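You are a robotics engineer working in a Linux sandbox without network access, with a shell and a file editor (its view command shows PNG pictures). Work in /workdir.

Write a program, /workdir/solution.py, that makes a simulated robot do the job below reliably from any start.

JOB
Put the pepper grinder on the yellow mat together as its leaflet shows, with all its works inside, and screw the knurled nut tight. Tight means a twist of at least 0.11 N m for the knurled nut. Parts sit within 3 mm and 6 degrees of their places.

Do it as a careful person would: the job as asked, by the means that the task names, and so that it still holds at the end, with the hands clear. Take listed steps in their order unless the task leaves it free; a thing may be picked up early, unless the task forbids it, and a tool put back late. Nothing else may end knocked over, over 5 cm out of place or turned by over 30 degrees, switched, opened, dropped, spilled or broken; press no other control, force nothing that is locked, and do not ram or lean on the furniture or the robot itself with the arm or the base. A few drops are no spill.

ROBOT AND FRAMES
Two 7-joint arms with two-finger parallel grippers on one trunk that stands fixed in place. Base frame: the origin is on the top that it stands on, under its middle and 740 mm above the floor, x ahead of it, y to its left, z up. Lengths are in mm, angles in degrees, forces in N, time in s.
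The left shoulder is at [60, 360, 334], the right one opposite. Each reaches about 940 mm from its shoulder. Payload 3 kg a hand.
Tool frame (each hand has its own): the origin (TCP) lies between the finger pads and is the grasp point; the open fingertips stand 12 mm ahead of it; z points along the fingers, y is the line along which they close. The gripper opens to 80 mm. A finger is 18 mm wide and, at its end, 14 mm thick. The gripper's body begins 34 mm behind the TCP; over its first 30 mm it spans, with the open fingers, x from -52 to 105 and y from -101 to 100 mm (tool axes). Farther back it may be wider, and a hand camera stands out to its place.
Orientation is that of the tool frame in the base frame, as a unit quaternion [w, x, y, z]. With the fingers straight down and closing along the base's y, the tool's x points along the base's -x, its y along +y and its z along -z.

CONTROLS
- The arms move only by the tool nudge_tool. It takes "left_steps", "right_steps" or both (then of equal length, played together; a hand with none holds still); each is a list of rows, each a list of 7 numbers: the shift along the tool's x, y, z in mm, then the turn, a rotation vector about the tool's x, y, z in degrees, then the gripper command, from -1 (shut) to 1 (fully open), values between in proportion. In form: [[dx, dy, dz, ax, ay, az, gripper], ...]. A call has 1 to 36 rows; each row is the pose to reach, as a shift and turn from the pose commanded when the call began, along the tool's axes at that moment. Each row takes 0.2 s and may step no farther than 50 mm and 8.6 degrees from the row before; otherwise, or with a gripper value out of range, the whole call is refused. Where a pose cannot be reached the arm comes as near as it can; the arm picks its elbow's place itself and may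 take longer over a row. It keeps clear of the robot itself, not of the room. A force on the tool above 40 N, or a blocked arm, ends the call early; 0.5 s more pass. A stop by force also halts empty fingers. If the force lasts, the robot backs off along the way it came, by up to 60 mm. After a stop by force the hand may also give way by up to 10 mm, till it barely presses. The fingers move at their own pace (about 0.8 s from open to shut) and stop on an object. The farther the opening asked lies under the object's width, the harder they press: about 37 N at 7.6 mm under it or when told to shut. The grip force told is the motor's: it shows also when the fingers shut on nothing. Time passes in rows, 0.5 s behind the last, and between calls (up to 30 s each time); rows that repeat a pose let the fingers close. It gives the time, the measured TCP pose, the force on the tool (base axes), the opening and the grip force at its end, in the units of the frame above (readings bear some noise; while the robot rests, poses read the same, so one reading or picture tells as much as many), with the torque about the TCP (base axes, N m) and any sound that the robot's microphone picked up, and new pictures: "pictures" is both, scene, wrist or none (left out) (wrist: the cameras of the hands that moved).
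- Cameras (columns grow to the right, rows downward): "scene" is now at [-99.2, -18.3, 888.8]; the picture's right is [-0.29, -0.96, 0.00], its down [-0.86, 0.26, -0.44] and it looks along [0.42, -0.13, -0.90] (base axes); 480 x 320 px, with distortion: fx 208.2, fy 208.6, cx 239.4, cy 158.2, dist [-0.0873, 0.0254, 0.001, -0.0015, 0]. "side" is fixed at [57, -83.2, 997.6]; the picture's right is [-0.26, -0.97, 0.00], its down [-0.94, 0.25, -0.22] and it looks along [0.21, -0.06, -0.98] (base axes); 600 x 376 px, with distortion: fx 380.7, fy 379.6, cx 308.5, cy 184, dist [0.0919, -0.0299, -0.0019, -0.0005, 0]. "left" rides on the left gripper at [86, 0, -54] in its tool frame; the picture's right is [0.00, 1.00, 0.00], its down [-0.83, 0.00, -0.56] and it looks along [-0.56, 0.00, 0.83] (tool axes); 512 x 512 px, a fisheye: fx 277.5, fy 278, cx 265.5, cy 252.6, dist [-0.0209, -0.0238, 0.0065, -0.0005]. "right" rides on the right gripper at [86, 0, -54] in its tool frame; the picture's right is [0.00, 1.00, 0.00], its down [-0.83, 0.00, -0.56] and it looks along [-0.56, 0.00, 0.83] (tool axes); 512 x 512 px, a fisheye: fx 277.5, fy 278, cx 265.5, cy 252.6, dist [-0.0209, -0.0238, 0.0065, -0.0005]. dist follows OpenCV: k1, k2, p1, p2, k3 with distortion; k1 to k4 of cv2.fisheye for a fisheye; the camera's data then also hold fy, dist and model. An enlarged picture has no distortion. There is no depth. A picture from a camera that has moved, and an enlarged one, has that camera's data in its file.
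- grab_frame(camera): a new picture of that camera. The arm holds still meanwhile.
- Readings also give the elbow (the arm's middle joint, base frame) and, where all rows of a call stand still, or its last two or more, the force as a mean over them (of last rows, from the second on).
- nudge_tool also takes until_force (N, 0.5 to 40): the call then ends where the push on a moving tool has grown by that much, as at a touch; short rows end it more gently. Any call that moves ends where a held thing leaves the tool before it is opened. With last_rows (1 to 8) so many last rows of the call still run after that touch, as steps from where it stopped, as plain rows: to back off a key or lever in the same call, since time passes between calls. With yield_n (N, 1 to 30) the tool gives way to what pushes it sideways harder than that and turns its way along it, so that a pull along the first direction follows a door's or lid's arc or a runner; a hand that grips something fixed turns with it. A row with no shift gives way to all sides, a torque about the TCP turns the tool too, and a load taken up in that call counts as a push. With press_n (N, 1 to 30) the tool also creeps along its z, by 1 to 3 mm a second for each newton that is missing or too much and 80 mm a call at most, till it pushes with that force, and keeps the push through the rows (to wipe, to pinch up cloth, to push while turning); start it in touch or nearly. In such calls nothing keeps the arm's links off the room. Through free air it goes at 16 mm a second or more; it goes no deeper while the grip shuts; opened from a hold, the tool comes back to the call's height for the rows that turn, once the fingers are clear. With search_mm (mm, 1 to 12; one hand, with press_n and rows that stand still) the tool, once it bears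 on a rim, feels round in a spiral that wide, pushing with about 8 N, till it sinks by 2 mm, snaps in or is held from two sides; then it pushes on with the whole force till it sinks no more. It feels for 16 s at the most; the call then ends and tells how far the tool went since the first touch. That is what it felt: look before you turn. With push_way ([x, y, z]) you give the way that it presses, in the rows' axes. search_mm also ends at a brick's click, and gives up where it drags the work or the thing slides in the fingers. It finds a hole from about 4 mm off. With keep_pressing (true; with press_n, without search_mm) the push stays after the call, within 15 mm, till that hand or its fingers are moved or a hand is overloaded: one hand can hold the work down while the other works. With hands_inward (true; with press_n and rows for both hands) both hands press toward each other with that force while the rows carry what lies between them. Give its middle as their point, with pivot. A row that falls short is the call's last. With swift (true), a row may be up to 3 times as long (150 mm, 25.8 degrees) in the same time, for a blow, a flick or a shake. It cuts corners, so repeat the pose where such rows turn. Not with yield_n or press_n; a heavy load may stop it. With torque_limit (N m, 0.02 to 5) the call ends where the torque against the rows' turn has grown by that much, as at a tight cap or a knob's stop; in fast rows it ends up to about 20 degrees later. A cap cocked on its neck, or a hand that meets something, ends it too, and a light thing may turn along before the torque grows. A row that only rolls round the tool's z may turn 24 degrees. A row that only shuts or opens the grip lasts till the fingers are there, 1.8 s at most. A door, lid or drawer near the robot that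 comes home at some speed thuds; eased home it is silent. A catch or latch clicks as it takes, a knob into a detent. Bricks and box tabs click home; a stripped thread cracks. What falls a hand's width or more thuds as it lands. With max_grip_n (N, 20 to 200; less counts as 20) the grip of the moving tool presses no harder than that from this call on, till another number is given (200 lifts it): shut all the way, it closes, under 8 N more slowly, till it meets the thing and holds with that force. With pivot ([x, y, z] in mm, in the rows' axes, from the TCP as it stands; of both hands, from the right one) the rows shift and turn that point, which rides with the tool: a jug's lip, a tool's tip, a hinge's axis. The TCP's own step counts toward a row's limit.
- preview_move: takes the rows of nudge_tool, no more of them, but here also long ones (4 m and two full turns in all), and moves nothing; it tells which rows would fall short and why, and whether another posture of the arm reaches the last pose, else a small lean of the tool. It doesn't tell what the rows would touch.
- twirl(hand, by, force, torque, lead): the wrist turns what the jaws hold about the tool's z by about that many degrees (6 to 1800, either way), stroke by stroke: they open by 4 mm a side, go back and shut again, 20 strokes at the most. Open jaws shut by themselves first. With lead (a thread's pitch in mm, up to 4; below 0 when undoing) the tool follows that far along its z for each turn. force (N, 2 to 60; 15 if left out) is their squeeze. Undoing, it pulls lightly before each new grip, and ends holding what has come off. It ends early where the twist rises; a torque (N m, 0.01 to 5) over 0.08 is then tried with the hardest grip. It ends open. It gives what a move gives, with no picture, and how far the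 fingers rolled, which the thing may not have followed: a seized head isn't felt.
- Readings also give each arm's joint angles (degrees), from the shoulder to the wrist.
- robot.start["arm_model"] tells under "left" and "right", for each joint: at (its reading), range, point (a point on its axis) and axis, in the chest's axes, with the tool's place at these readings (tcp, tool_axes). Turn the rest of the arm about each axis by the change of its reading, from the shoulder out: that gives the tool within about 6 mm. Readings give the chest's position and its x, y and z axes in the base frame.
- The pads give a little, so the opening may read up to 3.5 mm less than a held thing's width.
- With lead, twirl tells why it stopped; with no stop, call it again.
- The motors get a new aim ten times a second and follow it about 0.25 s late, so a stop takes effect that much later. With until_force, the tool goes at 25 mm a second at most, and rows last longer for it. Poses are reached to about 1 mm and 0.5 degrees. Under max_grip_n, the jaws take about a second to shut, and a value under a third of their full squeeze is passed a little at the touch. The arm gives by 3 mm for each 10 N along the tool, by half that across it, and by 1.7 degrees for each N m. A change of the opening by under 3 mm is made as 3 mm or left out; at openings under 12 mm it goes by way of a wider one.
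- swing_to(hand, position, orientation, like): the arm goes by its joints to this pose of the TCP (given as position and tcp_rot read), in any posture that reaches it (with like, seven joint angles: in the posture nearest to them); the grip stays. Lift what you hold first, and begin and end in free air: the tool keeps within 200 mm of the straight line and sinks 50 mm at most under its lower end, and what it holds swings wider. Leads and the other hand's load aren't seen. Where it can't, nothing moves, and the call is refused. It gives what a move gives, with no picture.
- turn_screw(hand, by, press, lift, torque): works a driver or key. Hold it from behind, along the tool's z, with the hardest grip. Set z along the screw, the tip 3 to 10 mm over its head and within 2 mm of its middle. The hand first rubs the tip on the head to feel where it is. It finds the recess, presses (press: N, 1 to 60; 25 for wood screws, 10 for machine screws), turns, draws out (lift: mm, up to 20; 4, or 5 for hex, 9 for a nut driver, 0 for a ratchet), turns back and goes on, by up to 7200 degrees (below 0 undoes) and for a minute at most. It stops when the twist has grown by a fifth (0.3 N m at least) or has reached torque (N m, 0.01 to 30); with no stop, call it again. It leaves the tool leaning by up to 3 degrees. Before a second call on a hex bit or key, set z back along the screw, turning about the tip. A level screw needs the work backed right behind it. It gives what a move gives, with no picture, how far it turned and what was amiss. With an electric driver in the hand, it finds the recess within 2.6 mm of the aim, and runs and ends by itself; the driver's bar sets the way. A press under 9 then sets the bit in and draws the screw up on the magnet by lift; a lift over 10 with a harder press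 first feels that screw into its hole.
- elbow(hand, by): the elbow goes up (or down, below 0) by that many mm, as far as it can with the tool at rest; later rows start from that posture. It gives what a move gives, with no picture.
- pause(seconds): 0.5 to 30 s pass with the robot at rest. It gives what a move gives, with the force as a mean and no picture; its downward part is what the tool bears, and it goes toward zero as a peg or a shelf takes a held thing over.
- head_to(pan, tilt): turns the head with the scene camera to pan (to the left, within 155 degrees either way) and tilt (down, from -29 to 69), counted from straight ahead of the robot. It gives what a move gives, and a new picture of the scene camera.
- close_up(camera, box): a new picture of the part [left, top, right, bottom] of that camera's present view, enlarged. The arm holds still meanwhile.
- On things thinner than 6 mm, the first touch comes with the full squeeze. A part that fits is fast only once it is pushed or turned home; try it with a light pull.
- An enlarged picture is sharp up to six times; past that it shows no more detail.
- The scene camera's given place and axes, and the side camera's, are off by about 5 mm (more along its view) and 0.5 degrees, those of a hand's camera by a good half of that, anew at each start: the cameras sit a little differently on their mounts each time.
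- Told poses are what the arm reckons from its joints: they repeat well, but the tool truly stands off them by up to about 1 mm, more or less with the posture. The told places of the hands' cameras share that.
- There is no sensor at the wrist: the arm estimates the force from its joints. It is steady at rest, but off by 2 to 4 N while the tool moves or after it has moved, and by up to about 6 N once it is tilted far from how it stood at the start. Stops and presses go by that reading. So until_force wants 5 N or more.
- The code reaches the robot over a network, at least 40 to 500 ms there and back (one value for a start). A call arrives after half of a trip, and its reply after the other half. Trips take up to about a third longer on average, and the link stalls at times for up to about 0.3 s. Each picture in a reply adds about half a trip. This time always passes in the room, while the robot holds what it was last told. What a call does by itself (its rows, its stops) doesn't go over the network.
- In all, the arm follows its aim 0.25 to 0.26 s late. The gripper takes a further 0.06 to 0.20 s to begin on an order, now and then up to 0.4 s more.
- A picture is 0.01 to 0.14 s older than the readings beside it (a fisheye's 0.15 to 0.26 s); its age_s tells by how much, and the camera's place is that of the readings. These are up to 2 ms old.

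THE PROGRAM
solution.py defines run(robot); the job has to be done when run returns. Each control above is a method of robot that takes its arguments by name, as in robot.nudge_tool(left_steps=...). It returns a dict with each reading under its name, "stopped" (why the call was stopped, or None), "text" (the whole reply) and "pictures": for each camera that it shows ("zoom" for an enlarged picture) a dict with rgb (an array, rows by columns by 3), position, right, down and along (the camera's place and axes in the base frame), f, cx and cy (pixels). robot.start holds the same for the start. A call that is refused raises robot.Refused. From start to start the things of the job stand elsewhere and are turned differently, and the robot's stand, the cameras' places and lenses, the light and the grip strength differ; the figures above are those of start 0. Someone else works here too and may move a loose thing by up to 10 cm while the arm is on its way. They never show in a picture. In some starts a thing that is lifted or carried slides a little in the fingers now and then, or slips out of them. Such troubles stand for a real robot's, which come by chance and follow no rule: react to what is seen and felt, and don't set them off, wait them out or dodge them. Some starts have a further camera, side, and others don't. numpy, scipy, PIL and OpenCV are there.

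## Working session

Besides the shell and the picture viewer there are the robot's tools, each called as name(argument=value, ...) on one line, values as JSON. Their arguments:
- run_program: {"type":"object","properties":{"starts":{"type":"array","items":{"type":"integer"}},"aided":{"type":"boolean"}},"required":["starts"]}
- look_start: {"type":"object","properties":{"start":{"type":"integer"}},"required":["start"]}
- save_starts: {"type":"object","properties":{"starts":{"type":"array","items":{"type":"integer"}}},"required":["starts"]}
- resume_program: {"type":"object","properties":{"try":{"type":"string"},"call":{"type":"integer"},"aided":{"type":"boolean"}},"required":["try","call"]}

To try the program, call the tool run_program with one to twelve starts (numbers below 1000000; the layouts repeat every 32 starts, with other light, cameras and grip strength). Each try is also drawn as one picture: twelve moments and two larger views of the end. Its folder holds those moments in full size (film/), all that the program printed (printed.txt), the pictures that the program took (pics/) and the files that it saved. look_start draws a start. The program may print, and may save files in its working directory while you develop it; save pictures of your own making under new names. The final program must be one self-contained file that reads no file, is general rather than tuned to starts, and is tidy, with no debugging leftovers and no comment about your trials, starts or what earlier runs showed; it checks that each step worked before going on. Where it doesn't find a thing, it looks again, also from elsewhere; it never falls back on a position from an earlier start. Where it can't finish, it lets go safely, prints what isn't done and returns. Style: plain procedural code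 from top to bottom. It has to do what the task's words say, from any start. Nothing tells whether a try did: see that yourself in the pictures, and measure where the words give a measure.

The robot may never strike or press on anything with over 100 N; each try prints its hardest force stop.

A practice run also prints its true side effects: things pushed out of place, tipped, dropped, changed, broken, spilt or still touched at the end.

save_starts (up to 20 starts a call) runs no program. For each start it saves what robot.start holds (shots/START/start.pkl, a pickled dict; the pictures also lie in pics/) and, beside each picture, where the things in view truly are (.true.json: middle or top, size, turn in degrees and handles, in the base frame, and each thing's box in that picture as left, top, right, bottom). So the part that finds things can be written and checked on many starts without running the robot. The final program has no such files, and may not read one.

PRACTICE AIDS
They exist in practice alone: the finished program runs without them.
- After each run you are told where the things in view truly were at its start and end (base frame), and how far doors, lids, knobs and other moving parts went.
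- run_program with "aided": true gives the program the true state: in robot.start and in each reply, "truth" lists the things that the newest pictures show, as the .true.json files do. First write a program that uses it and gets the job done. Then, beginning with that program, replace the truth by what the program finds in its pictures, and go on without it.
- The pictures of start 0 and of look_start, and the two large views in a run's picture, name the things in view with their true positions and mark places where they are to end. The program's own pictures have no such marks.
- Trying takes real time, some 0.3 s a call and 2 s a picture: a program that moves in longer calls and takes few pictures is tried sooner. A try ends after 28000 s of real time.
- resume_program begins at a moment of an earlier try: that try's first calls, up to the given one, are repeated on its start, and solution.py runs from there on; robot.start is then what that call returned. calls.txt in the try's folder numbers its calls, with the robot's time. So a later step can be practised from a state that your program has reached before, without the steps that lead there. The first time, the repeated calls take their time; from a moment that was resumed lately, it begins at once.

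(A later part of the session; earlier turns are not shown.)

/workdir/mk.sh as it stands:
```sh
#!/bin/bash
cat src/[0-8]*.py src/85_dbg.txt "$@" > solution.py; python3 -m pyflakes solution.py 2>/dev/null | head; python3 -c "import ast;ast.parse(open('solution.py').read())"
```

```bash
cd /workdir && cat src/50_hand.py src/54_room.py
```

```text
# ---------------------------------------------------------------- taking and setting down

def look_at(job, arm, name, pose, doubt):
    """Fits a part to one new picture of it."""
    return fit_any_yaw(name, [close_look(job, arm, surface(name, pose))], pose, doubt, arm.mount, arm.mount_doubt)


def load_pose(arm, rot=None):
    rot = arm.rot if rot is None else rot
    return pose_of(arm.position + rot @ arm.load.foot, rot @ arm.load.rot)


def load_points(arm):
    return surface(arm.load.name, pose_of(arm.load.foot, arm.load.rot))


def loaded_boxes(arm):
    return np.vstack([hand_boxes(arm.load.opening), [[load_points(arm).min(0), load_points(arm).max(0)]]])


def note_load(arm, pose):
    arm.load.foot, arm.load.rot = (pose[:3] - arm.position) @ arm.rot, arm.rot.T @ turn_of(pose[3:])


def check_load(job, arm):
    """Sees how the part sits in the hand now. A long one that is held level may have swung down between the pads."""
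    name, pose = arm.load.name, load_pose(arm)
    if arm.load.tilt < STANDING or size_of(name)[1] < 50:
        lean = 2 if arm.load.tilt < STANDING else 5
        return note_load(arm, look_at(job, arm, name, pose, [1.5, 1.5, 2, lean, lean, 4]).pose)
    swings = [Rot.from_rotvec(arm.rot[:, 1] * angle, degrees=True).as_matrix() for angle in sorted(range(-90, 91, 6), key=abs)]
    poses = [pose_of(arm.position + swing @ (pose[:3] - arm.position), swing @ turn_of(pose[3:])) for swing in swings]
    poses = [other for other in poses if tilt_of(other) < tilt_of(pose) + 7]
    view = close_look(job, arm, np.vstack([surface(name, other) for other in poses]))
    note_load(arm, best_fit(name, [view], poses, [4, 4, 4, 3, 3, 3], arm.mount, arm.mount_doubt).pose)


def upright(arm):
    """The tool's orientation that is nearest to its present one and has the load upright."""
    pose = load_pose(arm)
    return turn_of([pose[3], pose[4], 0]).T @ arm.rot


def hand_depth(rot, boxes):
    """How far boxes in the tool frame reach down below the TCP."""
    return -(box_corners(boxes) @ rot[2]).min()


def make_grip(rot, along, width, cost, lift=0):
    """A grip at a point along a part's axis, or by lift off it; up is the most upright direction that the pads have."""
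    return SimpleNamespace(rot=rot, along=along, width=width, cost=cost, lift=lift, up=unit(UP - rot[2, 1] * rot[:, 1]))


def grip_place(pose, grip):
    """Where the TCP goes for a grip, and how far the pads then reach down past the point that they are to grip."""
    point = pose[:3] + turn_of(pose[3:])[:, 2] * grip.along + grip.lift * grip.up
    short = max(0, hand_depth(grip.rot, hand_boxes(grip.width + JAW_ROOM)) + 2 - point[2]) / grip.up[2]
    return point + short * grip.up, np.abs(grip.up @ grip.rot) @ [9, 0, 12] - short


def will_thread(name, lean):
    """Whether a part in a grip at this lean can be put on the spindle. The nut has to be turned by the wrist alone."""
    return lean < 6 and (name != "nut" or lean > -6)


def standing_grips(name, pose):
    choices = []
    for lean, yaw in product(LEANS, pose[5] + np.arange(0, 360, 90 if name == "spindle" else 15)):
        rot, cost = tool_axes(yaw, lean), abs(lean) / 12 + (0 if will_thread(name, lean) else 6)
        choices.append(make_grip(rot, FINGERTIPS[name] + hand_depth(rot, hand_boxes(0)[:4]), WIDTH[name], cost))
    return choices


def toppled_grips(name, pose):
    """The best of these lean far toward the part's top, which leaves room for turning it up; the worst only serve to move it."""
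    axis, along = turn_of(pose[3:])[:, 2], FINGERTIPS[name] + 6
    leans = [(180, lean, ((45 - lean) / 14) ** 2) for lean in (45, 40, 35, 28, 20, 10, -10, -25, -40)]
    leans += [(0, lean, ((65 + lean) / 14) ** 2) for lean in (-65, -60, -55, -48, -38, -25, -12, 0, 15, 30)]
    if tilt_of(pose) > UPSIDE_DOWN:
        along, yaws = min(along, size_of(name)[1] - along), range(0, 360, 20)
        return [make_grip(tool_axes(yaw, lean), along, WIDTH[name], cost) for yaw in yaws for _, lean, cost in leans if cost < 25]
    choices = []
    for (half_turn, lean, cost), roll in product(leans, (0, -12, 12, -24, 24)):
        rot = Rot.from_rotvec(roll * axis, degrees=True).as_matrix() @ tool_axes(heading(axis) + half_turn, lean)
        choices.append(make_grip(rot, along, WIDTH[name], min(cost, 22) + abs(roll) / 4))
        if name == "spindle" and cost > 5:
            choices.append(make_grip(rot, 47, WIDTH[name], 21 + abs(roll) / 4))
    for quarter_turn, lean in product((90, -90), LEANS if name in END_FACES else ()):
        rot = spin(heading(axis)) @ turn_of([0, tilt_of(pose) - 90, 0]) @ tool_axes(quarter_turn, lean)
        length, lift = END_FACES[name]
        choices.append(make_grip(rot, length / 2, length, 25 + abs(lean) / 20, lift))
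    return choices


def grips(job, arm, name, without=(), worst=np.inf):
    """Ways down to a part on the table, the best first."""
    pose, by_width, others = job.places[name], {}, obstacles(job, [name, *without])
    for grip in (standing_grips if tilt_of(pose) < STANDING else toppled_grips)(name, pose):
        place, hold = grip_place(pose, grip)
        boxes = hand_boxes(grip.width + JAW_ROOM)
        if grip.cost < worst and hold > 3.5 and gap_to_points(place, grip.rot, boxes, surface(name, pose)) > 1:
            way = way_down(arm, np.linspace(place + HOVER * grip.up, place, 4), grip.rot, FREE_AIR + place[2], grip.cost)
            way.grip = grip
            by_width.setdefault(grip.width, []).append(way)
    return best_first(way for width, ways in by_width.items() for way in rank(job, arm, ways, hand_boxes(width + JAW_ROOM), others))


def take(job, arm, name):
    """Grips a part on the table and lifts it into free air. Tells whether there was a way to it."""
    arm.jaws = WIDTH[name] + JAW_ROOM
    if not enter(job, arm, grips(job, arm, name)):
        return False
    seen = look_at(job, arm, name, job.places[name], [3, 3, 0.5, 0.01, 0.01, 5])
    if seen.found[0] < 0.3:
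        raise Retry(f"the {name} is not where it was")
    job.places[name], grip = seen.pose, arm.way.grip
    place, arm.jaws = grip_place(seen.pose, grip)[0], grip.width + JAW_ROOM
    slide(job, arm, place + 0.8 * HOVER * grip.up)
    if not slide(job, arm, place, step=5, until_force=8):
        raise Retry(f"the fingers met something on the way to the {name}")
    set_jaws(job, arm, 0, max_grip_n=GRIP)
    if abs(arm.opening - grip.width + 1) > 4 or arm.opening < 1:
        set_jaws(job, arm, grip.width + JAW_ROOM)
        raise Retry(f"the fingers didn't shut on the {name}")
    pose = job.places.pop(name)
    pose[:3] += arm.rot[:, 1] * np.dot(arm.position - place, arm.rot[:, 1])
    arm.load = SimpleNamespace(name=name, width=arm.opening, opening=grip.width + JAW_ROOM, tilt=tilt_of(pose))
    note_load(arm, pose)
    leave(job, arm)
    check_load(job, arm)
    return True


def inside_mat(job, place):
    return cv2.pointPolygonTest(job.mat, tuple(map(float, place[:2])), True)


def handiness(job, arm, name, spots):
    """How good places on the table are for a part: over 0 well on the mat, in easy reach and clear of the leaflet."""
    inside = np.array([inside_mat(job, spot) for spot in spots])
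    reach = np.linalg.norm(spots[:, :2] - arm.shoulder[:2], axis=1)
    return np.min([inside - 28, reach - (345 if name in ("spindle", "nut") else 300), 660 - reach, gap_to_leaflet(job, spots) - 50], axis=0)


def openness(job, arm, name, spots):
    """The room about places on the table, and how good they are for a part, all in all."""
    points = obstacles(job, [name])[::3]
    room = (np.linalg.norm(spots[:, None, :2] - points[:, :2], axis=2) + 25 * (points[:, 2] < 40)).min(1)
    return room, np.minimum(room, 130) + 1.5 * np.minimum(handiness(job, arm, name, spots), 50)


def free_spots(job, arm, name):
    """Roomy places on the mat, the best first."""
    low, high = job.mat.min(0), job.mat.max(0)
    spots = np.array([[x, y, MAT] for x in np.arange(low[0], high[0], 15) for y in np.arange(low[1], high[1], 15)])
    spots = spots[handiness(job, arm, name, spots) > 8]
    (room, merit), chosen = openness(job, arm, name, spots), []
    for k in np.argsort(-merit):
        if room[k] > 40 + size_of(name)[0] and all(np.linalg.norm(spots[k] - spot) > 35 for spot in chosen):
            chosen.append(spots[k])
    return chosen


def putting_turns(arm):
    """Orientations of the tool in which to let the load go, each with a cost.

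    A toppled part is turned so far that it drops on its foot; failing that, on to its side; failing that, not at all.
    """
    if arm.load.tilt < STANDING:
        return [(upright(arm), 0.0)]
    name, turns = arm.load.name, []
    foot = FOOT_RADIUS if name == "spindle" else SHAPES[name]["profile"][0][0]
    tipping, on_side = np.degrees(np.arctan2(2 * foot, size_of(name)[1])), SHAPES[name]["rests"][1]
    for lean in range(-69, 50, 3):
        rot = tool_axes(0, lean)
        tilt = tilt_of(load_pose(arm, rot))
        if tilt < 0.7 * tipping:
            turns.append((rot, 8 * tilt / tipping))
        elif on_side - 20 < tilt < on_side + 8 < arm.load.tilt - 10:
            turns.append((rot, 12 + abs(tilt - on_side) / 6))
        elif abs(tilt - arm.load.tilt) < 2 or (abs(arm.load.rot[1, 2]) > 0.9 and lean % 24 == 0):
            turns.append((rot, 28.0))
    return turns


def resting_place(arm, spot, rot):
    """The TCP's place for having the load down on a spot, and how much higher the hand has to stay for its own sake."""
    points = load_points(arm) @ rot.T
    place = spot - [*points.mean(0)[:2], points[:, 2].min()]
    return place, max(0, hand_depth(rot, hand_boxes(0)) + 1.5 - place[2])


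def next_grip_cost(job, arm, name, pose, worst):
    """How awkward a part will be to take once it is in this pose; 40 if there is no grip better than worst."""
    later = SimpleNamespace(**{**vars(job), "places": {**job.places, name: pose}})
    return min([way.cost for way in grips(later, arm, name, worst=worst)] + [40])


def ways_to_spot(job, arm, spot, cost):
    """Ways down to a spot with the load; their cost includes that of the grip that comes next."""
    name, ways, outlook = arm.load.name, [], {}
    for unturned, turn_cost in putting_turns(arm):
        for rot in (spin(turn) @ unturned for turn in range(0, 360, 20)):
            place, drop = resting_place(arm, spot, rot)
            stops = np.linspace(place + (drop + HOVER) * UP, place + drop * UP, 4)
            ways.append(way_down(arm, stops, rot, FREE_AIR + stops[-1, 2], cost + turn_cost + drop / 2.5))
    ways = rank(job, arm, ways, loaded_boxes(arm), obstacles(job))[:50]
    for way in ways:
        pose = load_pose(arm, way.rots[-1])
        tilt = min(SHAPES[name]["rests"], key=lambda rest: abs(rest - tilt_of(pose)))
        yaw = 10 * round(heading(turn_of(pose[3:])[:, 2]) / 10) if tilt % 180 else 0
        if (tilt, yaw) not in outlook:
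            final = name == "spindle" and tilt == 0
            outlook[tilt, yaw] = 0 if final else next_grip_cost(job, arm, name, resting_pose(name, spot, tilt, yaw, 0), 9)
        way.spot, way.cost = spot, way.cost + outlook[tilt, yaw]
    return ways


def set_down(job, arm, blocked_way=None):
    """Puts the part in the hand on a free spot of the mat, and out of a way that it blocked."""
    name, spots = arm.load.name, free_spots(job, arm, arm.load.name)
    spots.sort(key=lambda spot: blocked_way is not None and is_in_way(job, blocked_way, name, np.append(spot, [0, 0, 0]), 12))
    for first in range(0, min(12, len(spots)), 3):
        ways = best_first(way for k, spot in enumerate(spots[first:first + 3]) for way in ways_to_spot(job, arm, spot, 1.5 * k))
        if not enter(job, arm, ways):
            continue
        check_load(job, arm)
        rot = upright(arm) if arm.load.tilt < STANDING else arm.rot
        place, drop = resting_place(arm, arm.way.spot, rot)
        if slide(job, arm, place + (drop + 8) * UP, rot, step=10, until_force=8):
            lowest = max(place[2] - 2, hand_depth(rot, hand_boxes(0)) + 1)
            slide(job, arm, [*place[:2], lowest], step=2, until_force=6)
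        if arm.position[2] < place[2] + drop + 4:
            job.places[name], was_standing = load_pose(arm) * [1, 1, 0, 0, 0, 1] + [0, 0, MAT, 0, 0, 0], arm.load.tilt < STANDING
            let_go(job, arm)
            leave(job, arm)
            if not was_standing:
                raise Retry(f"the toppled {name} has been turned")
            return
    raise GiveUp(f"there is no room to set the {name} down")


def let_go(job, arm):
    opening, arm.load = arm.load.opening, None
    set_jaws(job, arm, opening)


# ---------------------------------------------------------------- making room

def pushes(job, arm, name, without=()):
    """Ways that push a low or lying part toward open ground with the shut fingers, the best first."""
    pose, boxes, others, ways = job.places[name], hand_boxes(0), obstacles(job, [name, *without]), []
    points, middle = surface(name, pose), pose[:3] + turn_of(pose[3:])[:, 2] * min(size_of(name)[1] / 2, 43)
    heights = [0.5 * middle[2], 1.65 * middle[2]] if tilt_of(pose) > STANDING and name != "spindle" else [0.5 * middle[2]]
    for toward in range(0, 360, 20) if points[:, 2].max() < 60 else ():
        ahead = spin(toward)[:, 0]
        gain = np.diff(openness(job, arm, name, np.array([middle, middle + PUSH * ahead]))[1])[0]
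        swept = (points[::2] + np.linspace(PUSH / 3, PUSH, 3)[:, None, None] * ahead).reshape(-1, 1, 3)
        stays_on = inside_mat(job, middle + PUSH * ahead) > min(30, inside_mat(job, middle))
        if not stays_on or np.linalg.norm(swept - others, axis=2).min() < 7 or gap_to_leaflet(job, swept).min() < -4:
            continue
        outlook = next_grip_cost(job, arm, name, pose + np.append(0.8 * PUSH * ahead, [0, 0, 0]), np.inf)
        for turn, lean, height in product((0, 90, 180, 270), (0, -20, 20, -38, -52), heights):
            rot = tool_axes(toward + turn, lean)
            behind = [*middle[:2], height + hand_depth(rot, boxes[:4])] - np.arange(10, 130, 3)[:, None] * ahead
            place = next(place for place in behind if gap_to_points(place, rot, boxes[:4], points) > 5)
            if gap_to_points(place + 8 * ahead, rot, boxes[4:], points) > 2:
                stops = [place + HOVER * UP, place + HOVER / 2 * UP, *np.linspace(place, place + (PUSH + 8) * ahead, 3)]
                cost = abs(lean) / 20 + height / middle[2] - gain / 8 + outlook / 2
                ways.append(way_down(arm, stops, rot, FREE_AIR + place[2], cost))
                ways[-1].frees = outlook < 40
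    return rank(job, arm, ways, boxes, others)


def push_aside(job, arm, name, ways):
    """Pushes a part along the best of these ways, if one is in reach."""
    arm.jaws = 0
    if enter(job, arm, ways):
        if slide(job, arm, arm.way.path[LEAD + 2], step=5, until_force=8):
            slide(job, arm, arm.way.path[-1], step=3, until_force=10)
            slide(job, arm, arm.aim + 6 * unit(arm.way.path[-2] - arm.way.path[-1]))
        raise Retry(f"the {name} had to be pushed aside")


def drag_grinder(job, arm, way):
    """Slides the grinder over the mat and out of a way that it blocks, if there is room for that."""
    begin, others = job.places["spindle"][:3], obstacles(job, job.done)[:, :2]
    spots = np.array([begin + far * spin(toward)[:, 0] for toward in range(0, 360, 15) for far in (30, 50, 70, 100, 130)])
    room = np.linalg.norm(np.linspace(begin, spots, 12)[2:, :, None, :2] - others, axis=3).min(2)
    blocks = [any(is_in_way(job, way, name, np.append(spot + SEAT.get(name, 0) * UP, [0, 0, 0]), 10) for name in job.done) for spot in spots]
    merit = np.minimum(room[-1], 120) - np.linalg.norm(spots - begin, axis=1) / 5
    free = (room.min(0) > FOOT_RADIUS + 3) & (handiness(job, arm, "spindle", spots) > 0) & ~np.array(blocks)
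    if free.any():
        over_grinder(job, arm, GRINDER_GRIP)
        look_at_spindle(job, arm, arm.way.path[LEAD:LEAD + 2])
        if slide(job, arm, job.places["spindle"][:3] + GRINDER_GRIP * UP, step=4, until_force=8):
            set_jaws(job, arm, 0, max_grip_n=GRIP)
            slide(job, arm, spots[free][merit[free].argmax()] + GRINDER_GRIP * UP, step=4, until_force=12)
            set_jaws(job, arm, 80)
        raise Retry("the grinder had to make way")


def unblock(job, arm, name, plan):
    """Of the ways to a part that a plan finds with nothing about, takes the least blocked one and moves something out of it."""
    others, grinder = [other for other in job.places if other != name], job.done if len(job.done) > 1 else []
    ways, stuck = plan(job, arm, name, others), set()
    for way in ways:
        blockers = [other for other in others if is_in_way(job, way, other, job.places[other], 3.5)]
        way.blockers = sorted({"grinder" if other in grinder else other for other in blockers})
        way.cost += 10 * len(way.blockers)
    for way, blocker in [(way, blocker) for way in best_first(ways)[:20] for blocker in way.blockers]:
        if blocker == "grinder":
            drag_grinder(job, arm, way)
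        elif blocker not in stuck and take(job, arm, blocker):
            set_down(job, arm, way)
            raise Retry(f"the {blocker} had to make way")
        elif blocker not in stuck:
            push_aside(job, arm, blocker, [push for push in pushes(job, arm, blocker) if push.frees])
            stuck.add(blocker)


def clear_way_to(job, arm, name):
    """Does something about a part that can't be gripped. Whatever is done, the step is begun anew."""
    ways = pushes(job, arm, name)
    push_aside(job, arm, name, [way for way in ways if way.frees])
    unblock(job, arm, name, grips)
    push_aside(job, arm, name, ways)
    unblock(job, arm, name, pushes)
    raise GiveUp(f"the {name} is out of reach")
```

```bash
cd /workdir && cat src/55_thread.py src/60_nut.py src/80_main.py src/85_dbg.txt; echo ------; cat src/94_head.txt; cat /tmp/p.txt; echo -----; cat src/95_x.txt; for f in /tmp/a1.txt /tmp/a2.txt; do tail -n 4 $f | cut -c1-300; done
```

```text
# ---------------------------------------------------------------- putting the parts on the spindle

def spindle_tip(job):
    pose = job.places["spindle"]
    return pose[:3] + turn_of(pose[3:])[:, 2] * TIP


def seated_pose(job, name):
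    spindle = job.places["spindle"]
    return np.array([*spindle[:2], spindle[2] + SEAT[name], 0, 0, spindle[5]])


def move_grinder(job, pose):
    """Notes a new place of the spindle, and of all that is on it."""
    job.places["spindle"], job.spindle_yaw = pose, pose[5]
    job.places.update({name: seated_pose(job, name) for name in job.done[1:]})


def look_at_spindle(job, arm, stops):
    """Measures the spindle's tip anew, from these places of the hand."""
    spindle, views = job.places["spindle"] * [1, 1, 0, 0, 0, 1] + [0, 0, MAT, 0, 0, 0], []
    for stop in stops:
        slide(job, arm, stop, until_force=12)
        views.append(close_look(job, arm, column(9, 112, 136) + spindle[:3]))
    seen = fit_any_yaw("spindle", views, spindle, [1.5, 1.5, 0.7, 0.1, 0.1, 3], arm.mount)
    if seen.found.min() < 0.3:
        raise Retry("the spindle is not where it was")
    move_grinder(job, seen.pose)


def over_grinder(job, arm, lowest):
    """Brings the empty hand upright over the grinder, on a way that leads down to this height."""
    spindle, ways = job.places["spindle"], []
    for yaw in spindle[5] + np.arange(0, 360, 90):
        rot = tool_axes(yaw)
        stops = [spindle[:3] + 165 * UP + 20 * rot[:, 0], spindle[:3] + 165 * UP, spindle[:3] + lowest * UP]
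        ways.append(way_down(arm, stops, rot, FREE_AIR + 15))
    arm.jaws = 80
    if not enter(job, arm, rank(job, arm, ways, hand_boxes(80), obstacles(job, list(SHAPES)))):
        raise GiveUp("the grinder is out of reach")


def is_seated(job, arm, name, slack=3.0):
    """Looks whether a part sits in its place on the spindle."""
    over_grinder(job, arm, 160)
    look_at_spindle(job, arm, arm.way.path[LEAD:LEAD + 1])
    pose = seated_pose(job, name)
    seen = look_at(job, arm, name, pose, [0.5, 0.5, 3, 1.5, 1.5, 3])
    return seen.found[0] > 0.3 and abs(seen.pose[2] - pose[2]) < slack


def press_bush(job, arm):
    """Presses the guide bush home with the fingertips on either side of the shaft; twisting it centres the body."""
    home = SEAT["bush"] + size_of("bush")[1] + 12
    over_grinder(job, arm, home)
    look_at_spindle(job, arm, arm.way.path[LEAD:LEAD + 2])
    home = job.places["spindle"][:3] + home * UP
    set_jaws(job, arm, 14)
    slide(job, arm, home + 12 * UP, step=4, until_force=10)
    slide(job, arm, home + 2 * UP, step=1.5)
    for force in (7, 10, 20, 26, 32):
        slide(job, arm, [*home[:2], arm.position[2] - force / STIFFNESS - 1], step=1.5)
        print('DBG press', force, arm.position[2] - home[2], arm.force)
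        if arm.position[2] > home[2] + 0.9:
            for by in (35, -70, 35):
                wind(job, arm, arm.aim, by)
        elif force >= 20:
            return slide(job, arm, home + 8 * UP, step=3)
    raise GiveUp("the guide bush doesn't go home")


def ways_on(job, arm):
    """Ways that carry the load past two places for a look at the spindle, over it, and down as far as the hand can go."""
    name, spindle, tip, level = arm.load.name, job.places["spindle"], spindle_tip(job), upright(arm)
    if not will_thread(name, -np.degrees(np.arcsin(level[2, 0]))):
        return []
    keyed = "square" in SHAPES[name]
    turns = spindle[5] - load_pose(arm, level)[5] + np.arange(0, 360, 90) if keyed else np.arange(0, 360, 20)
    lowest = spindle[:3] + max(SEAT[name], LOWEST.get(name, 0)) * UP
    shaft = column(3, 100, TIP) + spindle[:3]
    while gap_to_points(lowest - level @ arm.load.foot, level, np.array(HAND_BOXES, float), shaft) < 2.5:
        lowest = lowest + UP
    ways = []
    for rot in (spin(turn) @ level for turn in turns):
        over, camera = tip + 15 * UP - rot @ arm.load.foot, rot @ CAMERA_PLACE * [1, 1, 0]
        aside = over - camera * max(1 - 20 / np.linalg.norm(camera), (size_of(name)[0] + 18) / np.linalg.norm(camera))
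        stops = [aside - 18 * rot[:, 1], aside + 18 * rot[:, 1], *np.linspace(over, lowest - rot @ arm.load.foot, 4)]
        off_mat = max(0, 40 - inside_mat(job, aside))
        ways.append(way_down(arm, stops, rot, FREE_AIR + over[2] - TIP - 15, off_mat / 15))
        ways[-1].depth = tip[2] - lowest[2]
    ways = rank(job, arm, ways, loaded_boxes(arm), obstacles(job, job.done))
    return [way for way in ways if name != "nut" or room_to_wind(arm, way.posture) > 200]


def line_up(job, arm):
    """Brings the load over the spindle's tip, both newly measured. Returns the TCP's place for the load on the tip."""
    look_at_spindle(job, arm, arm.way.path[LEAD:LEAD + 2])
    check_load(job, arm)
    rot = upright(arm)
    if "square" in SHAPES[arm.load.name]:
        rot = spin((job.places["spindle"][5] - load_pose(arm)[5] + 45) % 90 - 45) @ rot
    slide(job, arm, spindle_tip(job) + 12 * UP - rot @ arm.load.foot, rot, until_force=8)
    return spindle_tip(job) - rot @ arm.load.foot


def thread(job, arm):
    """Threads the load on the spindle, lowers it as far as the hand can go, and lets it slide home."""
    for dx, dy, twist in PROBES:
        aim = line_up(job, arm) + [dx, dy, 0]
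        slide(job, arm, aim + 4 * UP, spin(twist) @ arm.rot, until_force=8)
        slide(job, arm, aim - arm.way.depth * UP, step=2.5, until_force=7)
        print('DBG insert', (dx, dy, twist), 'depth', aim[2] - arm.position[2], 'of', arm.way.depth, arm.force)
        if aim[2] - arm.position[2] > arm.way.depth - 2.5:
            return let_go(job, arm)
        slide(job, arm, [*arm.aim[:2], aim[2] + 15], step=5)
    raise GiveUp(f"the {arm.load.name} doesn't go on")


def carry_to_spindle(job, arm, name):
    """Takes a part in a grip that will do at the spindle, and goes to the first stop of a way there."""
    for _ in range(5):
        if not take(job, arm, name):
            clear_way_to(job, arm, name)
        elif arm.load.tilt < STANDING and enter(job, arm, ways_on(job, arm)):
            return
        else:
            set_down(job, arm)
    raise GiveUp(f"the {name} can't be brought to the spindle")


# ---------------------------------------------------------------- screwing the nut down

def room_to_wind(arm, joints):
    """How far the wrist can still roll clockwise in a posture."""
    low, high = arm.model["range"][6]
    return (high - joints[6] if arm.model["axis"][6] @ arm.model["tool_axes"][2] > 0 else joints[6] - low) - 14


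def start_nut(job, arm):
    """Sets the nut in the hand on the spindle's tip and gives it its first turn."""
    aim = line_up(job, arm)
    slide(job, arm, aim + 3 * UP, until_force=8)
    slide(job, arm, aim - 6 * UP, step=1.5, until_force=6)
    print('DBG nut depth', aim[2] - arm.position[2], arm.force)
    slide(job, arm, arm.aim - 1.5 * UP, step=1)
    by = min(room_to_wind(arm, arm.joints), STROKE)
    wind(job, arm, arm.aim + arm.rot @ arm.load.foot, by, by / 360 * PITCH)
    slide(job, arm, [*arm.aim[:2], arm.position[2]])
    job.places["nut"] = load_pose(arm)
    let_go(job, arm)


def nut_grip(job):
    """Where the TCP goes to grip the nut on the spindle, with the fingertips well clear of the head."""
    nut = job.places["nut"]
    return np.array([*nut[:2], max(nut[2], MAT + SEAT["nut"]) + 17])


def look_at_nut(job, arm):
    """Rolls the open hand back for a new stroke and sees how far above its seat the nut is."""
    slide(job, arm, nut_grip(job), tool_axes(heading(-arm.rot[:, 0])))
    if room_to_wind(arm, arm.joints) < STROKE - 5:
        wind(job, arm, arm.aim, room_to_wind(arm, arm.joints) - STROKE)
    seen = look_at(job, arm, "nut", job.places["nut"] * [1, 1, 1, 0, 0, 0], [1.2, 1.2, 1, 0.1, 0.1, 1])
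    if seen.found[0] < 0.4:
        view = close_look(job, arm, column(20, 0, 18) + job.places["nut"][:3])
        guesses = [(job.places["nut"] + [x, y, 0, 0, 0, 0]) * [1, 1, 1, 0, 0, 0] for x, y in product((0, -5, 5), repeat=2)]
        seen = best_fit("nut", [view], guesses, [2, 2, 0.7, 0.1, 0.1, 1], arm.mount)
    if seen.found[0] < 0.3:
        raise Retry("the nut is not on the spindle")
    job.places["spindle"][:2] = seen.pose[:2]
    move_grinder(job, job.places["spindle"])
    job.places["nut"] = seen.pose
    return seen.pose[2] - MAT - SEAT["nut"]


def twists_felt(job, arm):
    """Winds a stroke in short steps, for as long as the fingertips stay off the head; returns the twist at each."""
    twists = []
    for _ in range(STROKE // 20):
        wind(job, arm, arm.aim, 20, step=5)
        if arm.position[2] < MAT + SEAT["nut"] + 13.5:
            break
        lag = Rot.from_matrix(arm.measured_rot @ arm.rot.T).as_rotvec(degrees=True)[2]
        twists.append((2 * arm.torque[2] + lag / 1.7) / 3)
        DBG.append((arm.torque[2], lag / 1.7, arm.force[2], arm.position[2]))
    print('DBG twist %.3f' % np.mean(twists[1:] or [0]), len(twists), 'tq,lag,F,z', np.mean(DBG[1:] or [0], 0), np.std(DBG[1:] or [0], 0), arm.position[2], 'spindle', TRUTH.get('spindle')); DBG.clear()
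    return twists[1:]


def grip_nut(job, arm, sink):
    """Grips the nut and bears down on it, so that the mat keeps the grinder from turning along."""
    slide(job, arm, nut_grip(job))
    set_jaws(job, arm, 0, max_grip_n=200)
    if abs(arm.opening - WIDTH["nut"]) > 3.5:
        set_jaws(job, arm, WIDTH["nut"] + JAW_ROOM)
        raise Retry("the fingers didn't shut on the nut")
    slide(job, arm, arm.aim - sink * UP, step=2)


def release_nut(job, arm):
    slide(job, arm, [*arm.aim[:2], arm.position[2] + 0.5], step=3)
    set_jaws(job, arm, WIDTH["nut"] + JAW_ROOM)


def return_to_nut(job, arm):
    """Brings the open hand back to a nut that is already on the spindle."""
    over_grinder(job, arm, SEAT["nut"] + 17)
    seen = look_at(job, arm, "nut", seated_pose(job, "nut") + [0, 0, 3, 0, 0, 0], [2, 2, 3, 0.1, 0.1, 1])
    if seen.found[0] < 0.3:
        raise GiveUp("the knurled nut is nowhere to be seen")
    job.places["nut"], arm.jaws = seen.pose, WIDTH["nut"] + JAW_ROOM
    slide(job, arm, nut_grip(job) + 20 * UP, until_force=8)


def screw_nut(job, arm):
    """Runs the nut down stroke by stroke, then tightens it against the grinder's grip on the mat."""
    for stroke in range(12):
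        if look_at_nut(job, arm) < 0.6 and stroke > 6:
            break
        grip_nut(job, arm, 2.5)
        wind(job, arm, arm.aim, STROKE, STROKE / 360 * PITCH)
        release_nut(job, arm)
    idle, strokes, sink = np.mean(twists_felt(job, arm)), [], 9.5
    for _ in range(9):
        look_at_nut(job, arm)
        grip_nut(job, arm, sink)
        twists = twists_felt(job, arm)
        release_nut(job, arm)
        if len(twists) < 8:
            sink -= 1
            continue
        strokes.append(np.mean(twists) - idle)
        if len(strokes) >= 3 and np.mean(strokes[-2:]) > TIGHT and look_at_nut(job, arm) < 2:
            return
        sink += 0.5 * (strokes[-1] < TIGHT + 0.03)
    raise GiveUp("the knurled nut doesn't get tight")


# ---------------------------------------------------------------- the job

def ready_spindle(job, arm):
    """Has the spindle stand where it can be worked on, as long as it can be moved. The bare spindle is measured."""
    bare = len(job.done) == 1
    for _ in range(4):
        spindle = job.places["spindle"]
        handy = "body" in job.done or handiness(job, arm, "spindle", spindle[None])[0] > (0 if bare else -25)
        if handy and tilt_of(spindle) < STANDING:
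            return calibrate(job, arm) if bare else move_grinder(job, spindle)
        if take(job, arm, "spindle"):
            set_down(job, arm)
        else:
            clear_way_to(job, arm, "spindle")
    raise GiveUp("the spindle can't be brought to the mat")


def put_on(job, arm, name):
    """Takes a part from the table and puts it on the spindle. One that isn't on the table has to be there already."""
    if name in job.places:
        carry_to_spindle(job, arm, name)
        (start_nut if name == "nut" else thread)(job, arm)
    elif name == "nut":
        return_to_nut(job, arm)
    elif not is_seated(job, arm, name, 12):
        raise GiveUp(f"the {name} is nowhere to be seen")


def fit_part(job, arm, name):
    """Brings a part to its place in the grinder, and sees that it is there."""
    put_on(job, arm, name)
    if name == "nut":
        return screw_nut(job, arm)
    if name == "bush":
        press_bush(job, arm)
    if not is_seated(job, arm, name):
        raise Retry(f"the {name} is not in its place")


def work_on(job, arm, name):
    """Does the step for one part, anew from a look round whenever something turns out otherwise than expected."""
    for attempt in range(25):
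        try:
            if arm.load is not None:
                set_down(job, arm)
            if attempt > 0 or name not in job.places:
                look_round(job, arm)
            ready_spindle(job, arm)
            fit_part(job, arm, name)
            job.done.append(name)
            return move_grinder(job, job.places["spindle"])
        except Retry as trouble:
            print(f"Looking round again: {trouble}.")
    raise GiveUp(f"the {name} keeps going astray")


def lay_down(job, arm):
    """Lowers the load straight down till it meets something, and lets it go."""
    slide(job, arm, [*arm.aim[:2], 0], step=5, until_force=6)
    let_go(job, arm)


def rise(job, arm):
    leave(job, arm)
    slide(job, arm, [*arm.aim[:2], max(arm.aim[2], 300)], until_force=12)


def stand_clear(job, arm):
    """Puts down what the hand holds, if need be, and lifts the hand well away."""
    for step in (set_down, lay_down, rise):
        try:
            if step is rise or arm.load is not None:
                step(job, arm)
        except (GiveUp, Retry, job.robot.Refused) as trouble:
            print(f"While clearing away: {trouble}.")


def run(robot):
    job, arm = make_job(robot), None
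    try:
        find_mat(job)
        arm = choose_arm(job)
        measure_mat(job, arm)
        for name in SEAT:
            work_on(job, arm, name)
        print("The pepper grinder is put together and its nut is tight.")
    except (GiveUp, robot.Refused) as reason:
        print(f"Not finished: {reason}. Not fitted: {', '.join(name for name in SHAPES if name not in job.done)}.")
    if arm is not None:
        stand_clear(job, arm)

import pickle,time
import builtins
_LOGF=[]
def print(*a):
    if not _LOGF: _LOGF.append(open('log.txt','w'))
    t=' '.join(map(str,a)); _LOGF[0].write(t+'\n'); _LOGF[0].flush()
    if t.startswith(('Looking','Not fin','The pepper','calls','OUT')): builtins.print(f'[{NOW[0]}]',t[:170])
np.set_printoptions(precision=2,suppress=True,linewidth=200)
N={'grinder spindle':'spindle','grinding cone':'cone','grinding ring':'ring','grinder spring':'spring','grinder body':'body','guide bush':'bush','grinder head':'head','knurled nut':'nut'}
DBG=[]; LOG=[]; WASHELD={}; RAW={}; TRUTH={}; NOW=[0,0]
def pack(v): return dict(rgb=np.clip(v.rgb,0,255).astype('u1'),f=v.f,cx=v.centre[0],cy=v.centre[1],position=v.position,right=v.axes[0],down=v.axes[1],along=v.axes[2])
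_best_fit=best_fit
def best_fit(name,views,poses,doubt,mount,mount_doubt=0.0,**kw):
    import inspect
    tag=[f.function for f in inspect.stack(0)[1:6] if f.function not in ('look_at','fit_any_yaw')][0]; pose=poses[0]
    r=_best_fit(name,views,poses,doubt,mount,mount_doubt,**kw)
    if tag=='look_round': print('  survey spindle',r.pose,r.found,'T',TRUTH.get(name)); return r
    print(f'  [{NOW[0]}] fit {len(LOG)}',tag,name,r.pose,'d',r.pose-pose,'found',r.found,'T',TRUTH.get(name))
    LOG.append(dict(tag=tag,name=name,pics=[pack(v) for v in views],guess=np.array(pose,float),doubt=np.array(doubt,float),md=mount_doubt,mount0=mount,pose=r.pose.copy(),mount=r.mount,shifts=r.shifts,found=r.found,call=NOW[0],truth=TRUTH.get(name)))
    return r
_find_loose=find_loose_parts
def find_loose_parts(job,plans,cells):
    t0=time.process_time(); _find_loose(job,plans,cells)
    print(f'  [{NOW[0]}] survey {job.looks} cpu %.0f'%(time.process_time()-t0),'missing',[n for n in SHAPES if n not in job.places],{n:(middle_of(n,p)[:2]-TRUTH[n][:2]).round().tolist()+[round(tilt_of(p)),TRUTH[n][4]] for n,p in job.places.items() if n in TRUTH})
    pickle.dump(dict(plans=[dict(pack(p),rgb=cv2.imencode('.jpg',pack(p)['rgb'],[1,96])[1]) for p in plans],places=dict(job.places),done=list(job.done),mat=job.mat,truth=dict(TRUTH)),open(f'survey{job.looks}.pkl','wb'))
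_enter=enter
def enter(job,arm,ways):
    ok=_enter(job,arm,ways); w=arm.way
    if not ok: print(f'  [{NOW[0]}] enter: none of',len(ways))
    else: print(f'  [{NOW[0]}] enter #{[x is w for x in ways].index(True)} of {len(ways)} lean %.0f'%np.degrees(np.arcsin(w.rots[-1][2,0])*-1),'arc' if np.abs(w.rots[0]-w.rots[-1]).max()>0.01 else '','cost %.1f gap %.0f'%(w.cost,w.gap),w.path[-1],arm.joints.round())
    return ok
_make_job=make_job; JOB=[]
def make_job(robot):
    JOB.append(_make_job(robot)); return JOB[0]
_run=run
def run(robot):
    instrument(robot)
    try: _run(robot)
    finally: pickle.dump(LOG,open('log.pkl','wb')); print('calls',NOW[0],'cpu',time.process_time())
def instrument(robot):
    def note(r):
        for t in r.get('truth',[]) or []:
            if t['name'] in N:
                n=N[t['name']]; new=np.array([*t['centre'],t['yaw'],t['tilt']])
                if n in TRUTH and JOB:
                    old=TRUTH[n]; held=any(a.load is not None and a.load.name==n for a in JOB[0].arms.values())
                    if not held and (np.linalg.norm(new[:2]-old[:2])>4 or abs(new[4]-old[4])>3) and not WASHELD.get(n): print(f'  [{NOW[0]}] !! truth moved',n,old,'->',new)
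                    WASHELD[n]=held
                TRUTH[n]=new; RAW[n]=t
    note(robot.start)
    for m in ('nudge_tool','twirl','swing_to','preview_move','close_up','grab_frame','pause','head_to','elbow'):
        def wrap(f,m):
            def g(**kw):
                try: r=f(**kw)
                except robot.Refused as e: print(f'  [{NOW[0]}] REFUSED',m,e); raise
                NOW[0]+=1
                note(r)
                ex=[l[:230] for l in r['text'].split('\n') if l and 'stops so far' not in l and not l.startswith(('left_','right_','chest','head pan','time_s','right joints','left joints'))]
                if m=='preview_move': ex=[e[:150] for e in ex] if 'fall short' in r['text'] else []
                if m in('close_up','grab_frame'): ex=[]
                if ex: print(f'  [{NOW[0]}] >>',m,ex)
                return r
            return g
        setattr(robot,m,wrap(getattr(robot,m),m))
------
_mj=make_job
def make_job(robot):
    global START,DONE,MOUNT,LAST
    ys={t['name']:t['centre'] for t in robot.start.get('truth',[])}; print('OUT',robot.start['time_s'])
    START,DONE,MOUNT,LAST=min(CASES,key=lambda c:abs(c[0]-robot.start['time_s']))[1:]
    robot.start['pictures']=pickle.load(open(f'/workdir/shots/{START%32}/start.pkl','rb'))['pictures']
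    return _mj(robot)
def _run(robot):
    job=make_job(robot); find_mat(job); arm=job.arms['right']; job.done=DONE; arm.mount=np.array(MOUNT,float); job.spindle_yaw=0
    if arm.mount.any(): arm.mount_doubt=np.zeros(6)
    try:
        slide(job,arm,[*arm.aim[:2],max(arm.aim[2],230)]); measure_mat(job,arm)
        for name in SEAT:
            if name not in job.done: work_on(job,arm,name)
            if name==LAST: break
        print("The pepper grinder is put together and its nut is tight.")
    except (GiveUp,robot.Refused) as reason: print(f"Not finished: {reason}.")
    stand_clear(job,arm)
A=list(SHAPES)
CASES=[(345,0,A[:4],[-0.16,-1.98,1.1,-0.06,0,-0.1],'body'),(54,2,A[:1],[0]*6,'cone'),(539,13,A[:7],[-2.54,-0.71,2.09,0.16,-0.02,0.06],'nut'),(333,8,A[:5],[-0.5,1.1,3.11,-0.04,0,0.04],'bush')]
-----
def topple(job,arm,name,rng,flip):
    import builtins
    global grip_choices
    keep=grip_choices
    grip_choices=lambda n,p: [(y,l,s,abs(l-24)/6) for y,l,s,c in keep(n,p)]
    ok=take(job,arm,name); grip_choices=keep
    if not ok: return
    for _ in range(30):
        spot=np.array([rng.uniform(260,470),job.mat[:,1].mean()+rng.uniform(-130,170),MAT])
        if np.linalg.norm(obstacles(job)[:,:2]-spot[:2],axis=1).min()<size_of(name)[1]/2+25: continue
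        ways=[]
        for yaw in range(0,360,30):
            rot=tool_axes(yaw,-100 if flip else -62); place,drop=resting_place(arm,spot,rot); place=place+(drop+3)*UP
            ways.append(way_down(arm,np.linspace(place+HOVER*UP,place,4),rot,FREE_AIR+place[2],rng.uniform(0,6)))
        if enter(job,arm,rank(job,arm,ways,loaded_boxes(arm),obstacles(job))):
            slide(job,arm,arm.way.path[-1],step=6,until_force=8); job.places[name]=resting_pose(name,spot,90,heading(arm.rot@arm.load.rot[:,2]),0); let_go(job,arm); leave(job,arm); return
    set_down(job,arm)
def _run(robot):
    job=make_job(robot); find_mat(job); arm=choose_arm(job); measure_mat(job,arm); rng=np.random.default_rng(int(abs(robot.start['right_position'][1])*10))
    try:
        look_round(job,arm)
        for name in rng.permutation(list(SHAPES))[:5]:
            try: topple(job,arm,str(name),rng,name in('nut','head','cone') and rng.uniform()<0.6)
            except Retry as e: print('OUT topple',e); look_round(job,arm)
        job.places={}; look_round(job,arm); print('OUT toppled',{n:round(tilt_of(p)) for n,p in job.places.items()})
        for name in SEAT: work_on(job,arm,name)
        print("The pepper grinder is put together and its nut is tight.")
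    except (GiveUp,robot.Refused) as reason: print(f"Not finished: {reason}.")
    stand_clear(job,arm)
8 push True bush 90 [ 516. -476.] mat y 21 yaw -28 spindle [-164. -160.] leaf 7 1s
8 take  cone 117 [ 414. -475.] mat y 22 yaw -144 spindle [ -62. -161.] leaf 95 2s
11 push True bush 90 [ 358. -220.] mat y 77 yaw -28 spindle [-36.  99.] leaf 155 5s
{(True, 'good'): 54, (True, 'poor'): 25, (False, 'good'): 19, (True, 'drag '): 2, (True, 'push True'): 6, (True, 'take '): 4}
7 push True cone 117 [ 422. -183.] mat y 14 yaw -20 spindle [ 31. 100.] leaf 97 3s
9 take  cone 117 [ 379. -100.] mat y 97 yaw -170 spindle [ 33. -56.] leaf 134 3s
13 push True spring 90 [ 429. -330.] mat y 67 yaw -174 spindle [-15.  82.] leaf 84 2s
{(False, 'good'): 22, (True, 'good'): 48, (True, 'push True'): 9, (True, 'poor'): 25, (True, 'take '): 3, (True, 'DEAD'): 1, (True, 'drag '): 1, (False, 'push True'): 1}
```

```bash
cd /workdir && ./mk.sh src/94_head.txt /tmp/p.txt && ls; ls tries 2>/dev/null | tail -20
```

```text
build.sh
dev.py
dims.py
e1.py
e2.py
e3.py
e4.py
e5.py
e6.py
e7.py
ed.py
geo14.pkl
kin.py
last.sh
lay.py
lib0.py
lib1.py
m.png
m1.png
mk.sh
mont.py
off.py
old
pics
prof.py
r1.py
runs
shots
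showlog.py
solution.py
src
start0
summ.py
sv.py
t1.py
t10.py
t11.py
t12.py
t13.py
t14.py
t15.py
t16.py
t17.py
t2.py
t3.py
t4.py
t5.py
t6.py
t7.py
t8.py
t9.py
tk.py
vis.py
```

```bash
cd /workdir && ls runs | tail -30; cat last.sh; cat summ.py | head -40
```

```text
031_start1
031_start13
031_start15
031_start4
031_start7
031_start8
032_start15
033_start0
033_start1
033_start4
034_start1
035_start1
036_start1
037_start0
037_start1
037_start13
037_start15
037_start2
037_start8
038_start0
039_start0
039_start13
039_start2
039_start8
040_start0
041_start14
041_start7
041_start9
042_start0
043_start2
ls -d runs/* | tail -${1:-1} | head -1
import json,glob,pickle,sys,os
for s in sorted(int(os.path.basename(p)) for p in glob.glob('shots/*')):
    T={}
    for f in glob.glob(f'shots/{s}/pics/*.true.json'):
        for t in json.load(open(f))['things']:
            T[(t['name'],tuple(t['centre']))]=t
    d=pickle.load(open(f'shots/{s}/start.pkl','rb'))
    print(s,d['left_position'],d['right_position'],d['chest position'],d['head pan, tilt'],list(d['pictures']), d['pictures']['scene']['position'])
    for k,t in sorted(T.items()):
        print('   ',t['name'],t['centre'],t['size'],t['yaw'],t['tilt'])
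```

resume_program(try="037_start13", call=368, aided=true)

```text
start 13: the program ran to its end; ended at 753 s after 165 calls; force stops 0; side effects: pm knob on the floor; picture: runs/044_start13/film.png
truly, at the start (base frame, mm): grinder spindle middle [414.0, -248.0, 67.0], turned -14.0 degrees; grinding cone middle [133.0, -478.0, 9.0], turned 8.0 degrees; grinding ring middle [403.0, -393.0, 9.0], turned 141.0 degrees; grinder spring middle [428.0, -319.0, 10.0], turned 21.0 degrees; grinder body middle [429.0, -505.0, 43.0], turned 0.0 degrees; guide bush middle [297.0, -545.0, 6.0], turned -24.0 degrees; grinder head middle [276.0, -385.0, 18.0], turned -108.0 degrees; knurled nut middle [359.0, -482.0, 9.0], turned -125.0 degrees; leaflet middle [634.0, 95.0, 133.0], turned -90.0 degrees; goat cheese box middle [425.0, -20.0, 14.0], turned -80.0 degrees; cheese slate middle [425.0, -105.0, 7.0], turned -90.0 degrees; leaflet middle [632.0, -350.0, 133.0], turned -91.0 degrees; cheese safe frame middle [328.0, 95.0, 57.0], turned -90.0 degrees; cheese safe roof middle [290.0, -68.0, 16.0], turned -90.0 degrees; gauze panel middle [388.0, 250.0, 48.0], turned -90.0 degrees
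truly, at the end (base frame, mm): grinder spindle middle [415.0, -248.0, 67.0], turned -14.0 degrees; grinding cone middle [415.0, -248.0, 15.0], turned 166.0 degrees; grinding ring middle [415.0, -248.0, 15.0], turned 128.0 degrees; grinder spring middle [414.0, -248.0, 33.0], turned 80.0 degrees; grinder body middle [414.0, -248.0, 49.0], turned 127.0 degrees; guide bush middle [415.0, -248.0, 93.0], turned 3.0 degrees; grinder head middle [415.0, -248.0, 110.0], turned -104.0 degrees; knurled nut middle [240.0, -1174.0, -729.0], turned 177.0 degrees; leaflet middle [632.0, -350.0, 133.0], turned -91.0 degrees; cheese slate middle [425.0, -105.0, 7.0], turned -90.0 degrees; goat cheese box middle [425.0, -20.0, 14.0], turned -80.0 degrees; cheese safe roof middle [290.0, -68.0, 16.0], turned -90.0 degrees; gauze panel middle [346.0, 250.0, 48.0], turned -90.0 degrees; gauze panel middle [388.0, 250.0, 48.0], turned -90.0 degrees; gauze panel middle [304.0, 250.0, 48.0], turned -90.0 degrees; gauze panel middle [262.0, 250.0, 48.0], turned -90.0 degrees
[0] OUT 539.2
[85] Looking round again: the nut is not on the spindle.
[163] Not finished: the knurled nut is nowhere to be seen.
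[165] calls 165 cpu 31.021545304
```

```bash
cd /workdir && ls runs/044_start13 runs/044_start13/film; grep -v "REFUSED" runs/044_start13/log.txt | cut -c1-260 | head -70
```

```text
runs/044_start13:
calls.txt
film
film.png
log.pkl
log.txt
pics
printed.txt
solution.py
survey1.pkl
survey2.pkl
survey3.pkl
survey4.pkl

runs/044_start13/film:
00_0s.png
01_35s.png
02_70s.png
03_109s.png
04_142s.png
05_188s.png
06_238s.png
07_298s.png
08_376s.png
09_495s.png
10_615s.png
11_753s.png
OUT 539.2
DBG grinder head [ 414.06 -249.16   92.     -0.      0.      0.49] 0.99
DBG found nut False [ 434.36 -496.85    0.3     0.      0.      0.03] 0.91
  [28] survey 1 cpu 1 missing [] {'spindle': [0.0, -0.0, 0, np.float64(0.0)], 'cone': [-1.0, -0.0, 0, np.float64(0.0)], 'ring': [0.0, -0.0, 0, np.float64(0.0)], 'spring': [0.0, -1.0, 0, np.float64(0.0)], 'body': [0.0, -1.0, 0, np.float64(0.0)], 'bush': [0.0, -
  [31] enter #0 of 161 lean -0  cost 0.8 gap 25 [ 434.36 -496.85   15.3 ] [ 24.  15. -37. 154.  33.  16.   1.]
  [32] fit 0 take nut [ 435.53 -498.11    0.32    0.      0.      0.12] d [ 1.18 -1.26  0.02 -0.   -0.    0.1 ] found [0.45] T [ 434. -497.    9.   69.  180.]
  [38] fit 1 check_load nut [ 435.46 -496.36  199.88    0.72    0.15   -0.03] d [ 0.04  0.36 -0.23  0.72  0.15 -0.15] found [0.48] T [ 434. -495.  208.   69.  180.]
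  [41] enter #0 of 5 lean 1  cost 1.5 gap 25 [ 414.48 -249.17  143.12] [  26.  -17.    1.  166.    2.   31. -130.]
  [45] fit 2 look_at_spindle spindle [ 413.82 -249.1    -0.54   -0.01    0.     -0.34] d [-0.24  0.07 -0.84 -0.01  0.   -0.34] found [0.48 0.46] T [ 414. -249.   67.  -13.    0.]
  [46] fit 3 check_load nut [ 345.93 -236.71  148.61   -0.05   -0.56 -160.1 ] d [-0.04 -0.42 -0.27 -0.05 -0.56 -0.07] found [0.51] T [ 347. -237.  157.  -91.  179.]
  [49] >> nudge_tool ["stopped in row 4 (right hand): the force on the tool changed by as much as was asked; the commanded pose now lies on the row's line, as far along as the tool got"]
DBG nut depth -1.2534842864746167 [-0.1  0.2  0.6]
  [56] fit 4 look_at_nut nut [ 413.28 -248.87  135.33    0.     -0.      0.01] d [-0.75  0.81  0.62  0.   -0.    0.01] found [0.4] T [ 413. -248.  143.   25.  180.]
  [57] fit 5 look_at_nut nut [ 412.38 -248.9   135.23   -0.     -0.     -0.  ] d [-1.65  0.78  0.52 -0.   -0.   -0.  ] found [0.44] T [ 413. -248.  143.   25.  180.]
  [66] fit 6 look_at_nut nut [ 412.26 -248.9   135.19    0.      0.      0.  ] d [-0.12 -0.   -0.04  0.    0.    0.  ] found [0.4] T [ 413. -248.  143.  105.  180.]
  [75] fit 7 look_at_nut nut [ 412.63 -248.99  135.22    0.      0.     -0.01] d [ 0.37 -0.09  0.03  0.    0.   -0.01] found [0.41] T [ 413. -249.  143. -174.  180.]
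  [81] !! truth moved nut [ 413. -249.  143.  -94.  180.] -> [ 374. -285.   46.  -75.  108.]
  [82] !! truth moved nut [ 374. -285.   46.  -75.  108.] -> [ 158. -395.   11.   37.   91.]
  [82] >> nudge_tool ['heard: thud']
  [83] !! truth moved nut [ 158. -395.   11.   37.   91.] -> [  240. -1174.  -729.   177.    90.]
  [83] >> nudge_tool ['heard: thud']
  [84] fit 8 look_at_nut nut [ 413.97 -248.78  134.17   -0.      0.      0.  ] d [ 1.34  0.21 -1.06 -0.    0.    0.  ] found [0.02] T [  240. -1174.  -729.   177.    90.]
  [85] fit 9 look_at_nut nut [ 408.39 -259.17  136.37    0.     -0.     -0.  ] d [ -4.24 -10.19   1.14   0.    -0.    -0.  ] found [0.23] T [  240. -1174.  -729.   177.    90.]
Looking round again: the nut is not on the spindle.
DBG grinder head [ 414.68 -248.35   92.      0.      0.      0.1 ] 0.96
  [111] survey 2 cpu 6 missing ['nut'] {'spindle': [-0.0, -0.0, 0, np.float64(0.0)], 'cone': [-0.0, -0.0, 0, np.float64(0.0)], 'ring': [-0.0, -0.0, 0, np.float64(0.0)], 'spring': [1.0, -0.0, 0, np.float64(0.0)], 'body': [1.0, -0.0, 0, np.float64(0.0)], 'bush':
DBG grinder head [ 414.59 -248.32   92.     -0.      0.      0.2 ] 0.99
  [135] survey 3 cpu 6 missing ['nut'] {'spindle': [-0.0, -0.0, 0, np.float64(0.0)], 'cone': [-0.0, -0.0, 0, np.float64(0.0)], 'ring': [-0.0, -0.0, 0, np.float64(0.0)], 'spring': [1.0, -0.0, 0, np.float64(0.0)], 'body': [1.0, -0.0, 0, np.float64(0.0)], 'bush':
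DBG grinder head [ 414.91 -248.34   92.      0.      0.      0.46] 0.98
  [159] survey 4 cpu 6 missing ['nut'] {'spindle': [-0.0, -0.0, 0, np.float64(0.0)], 'cone': [-0.0, -0.0, 0, np.float64(0.0)], 'ring': [-0.0, -0.0, 0, np.float64(0.0)], 'spring': [1.0, -0.0, 0, np.float64(0.0)], 'body': [1.0, -0.0, 0, np.float64(0.0)], 'bush':
  [162] enter #0 of 4 lean -0  cost 0.0 gap 25 [ 414.91 -248.34  145.1 ] [  16.   -8.    1.  158.    0.   31. -163.]
  [163] fit 10 return_to_nut nut [ 416.54 -250.72  126.34    0.     -0.     -0.34] d [ 1.63 -2.38 -4.76  0.   -0.   -0.  ] found [0.04] T [  240. -1174.  -729.   177.    90.]
Not finished: the knurled nut is nowhere to be seen.
calls 165 cpu 31.021545304
```

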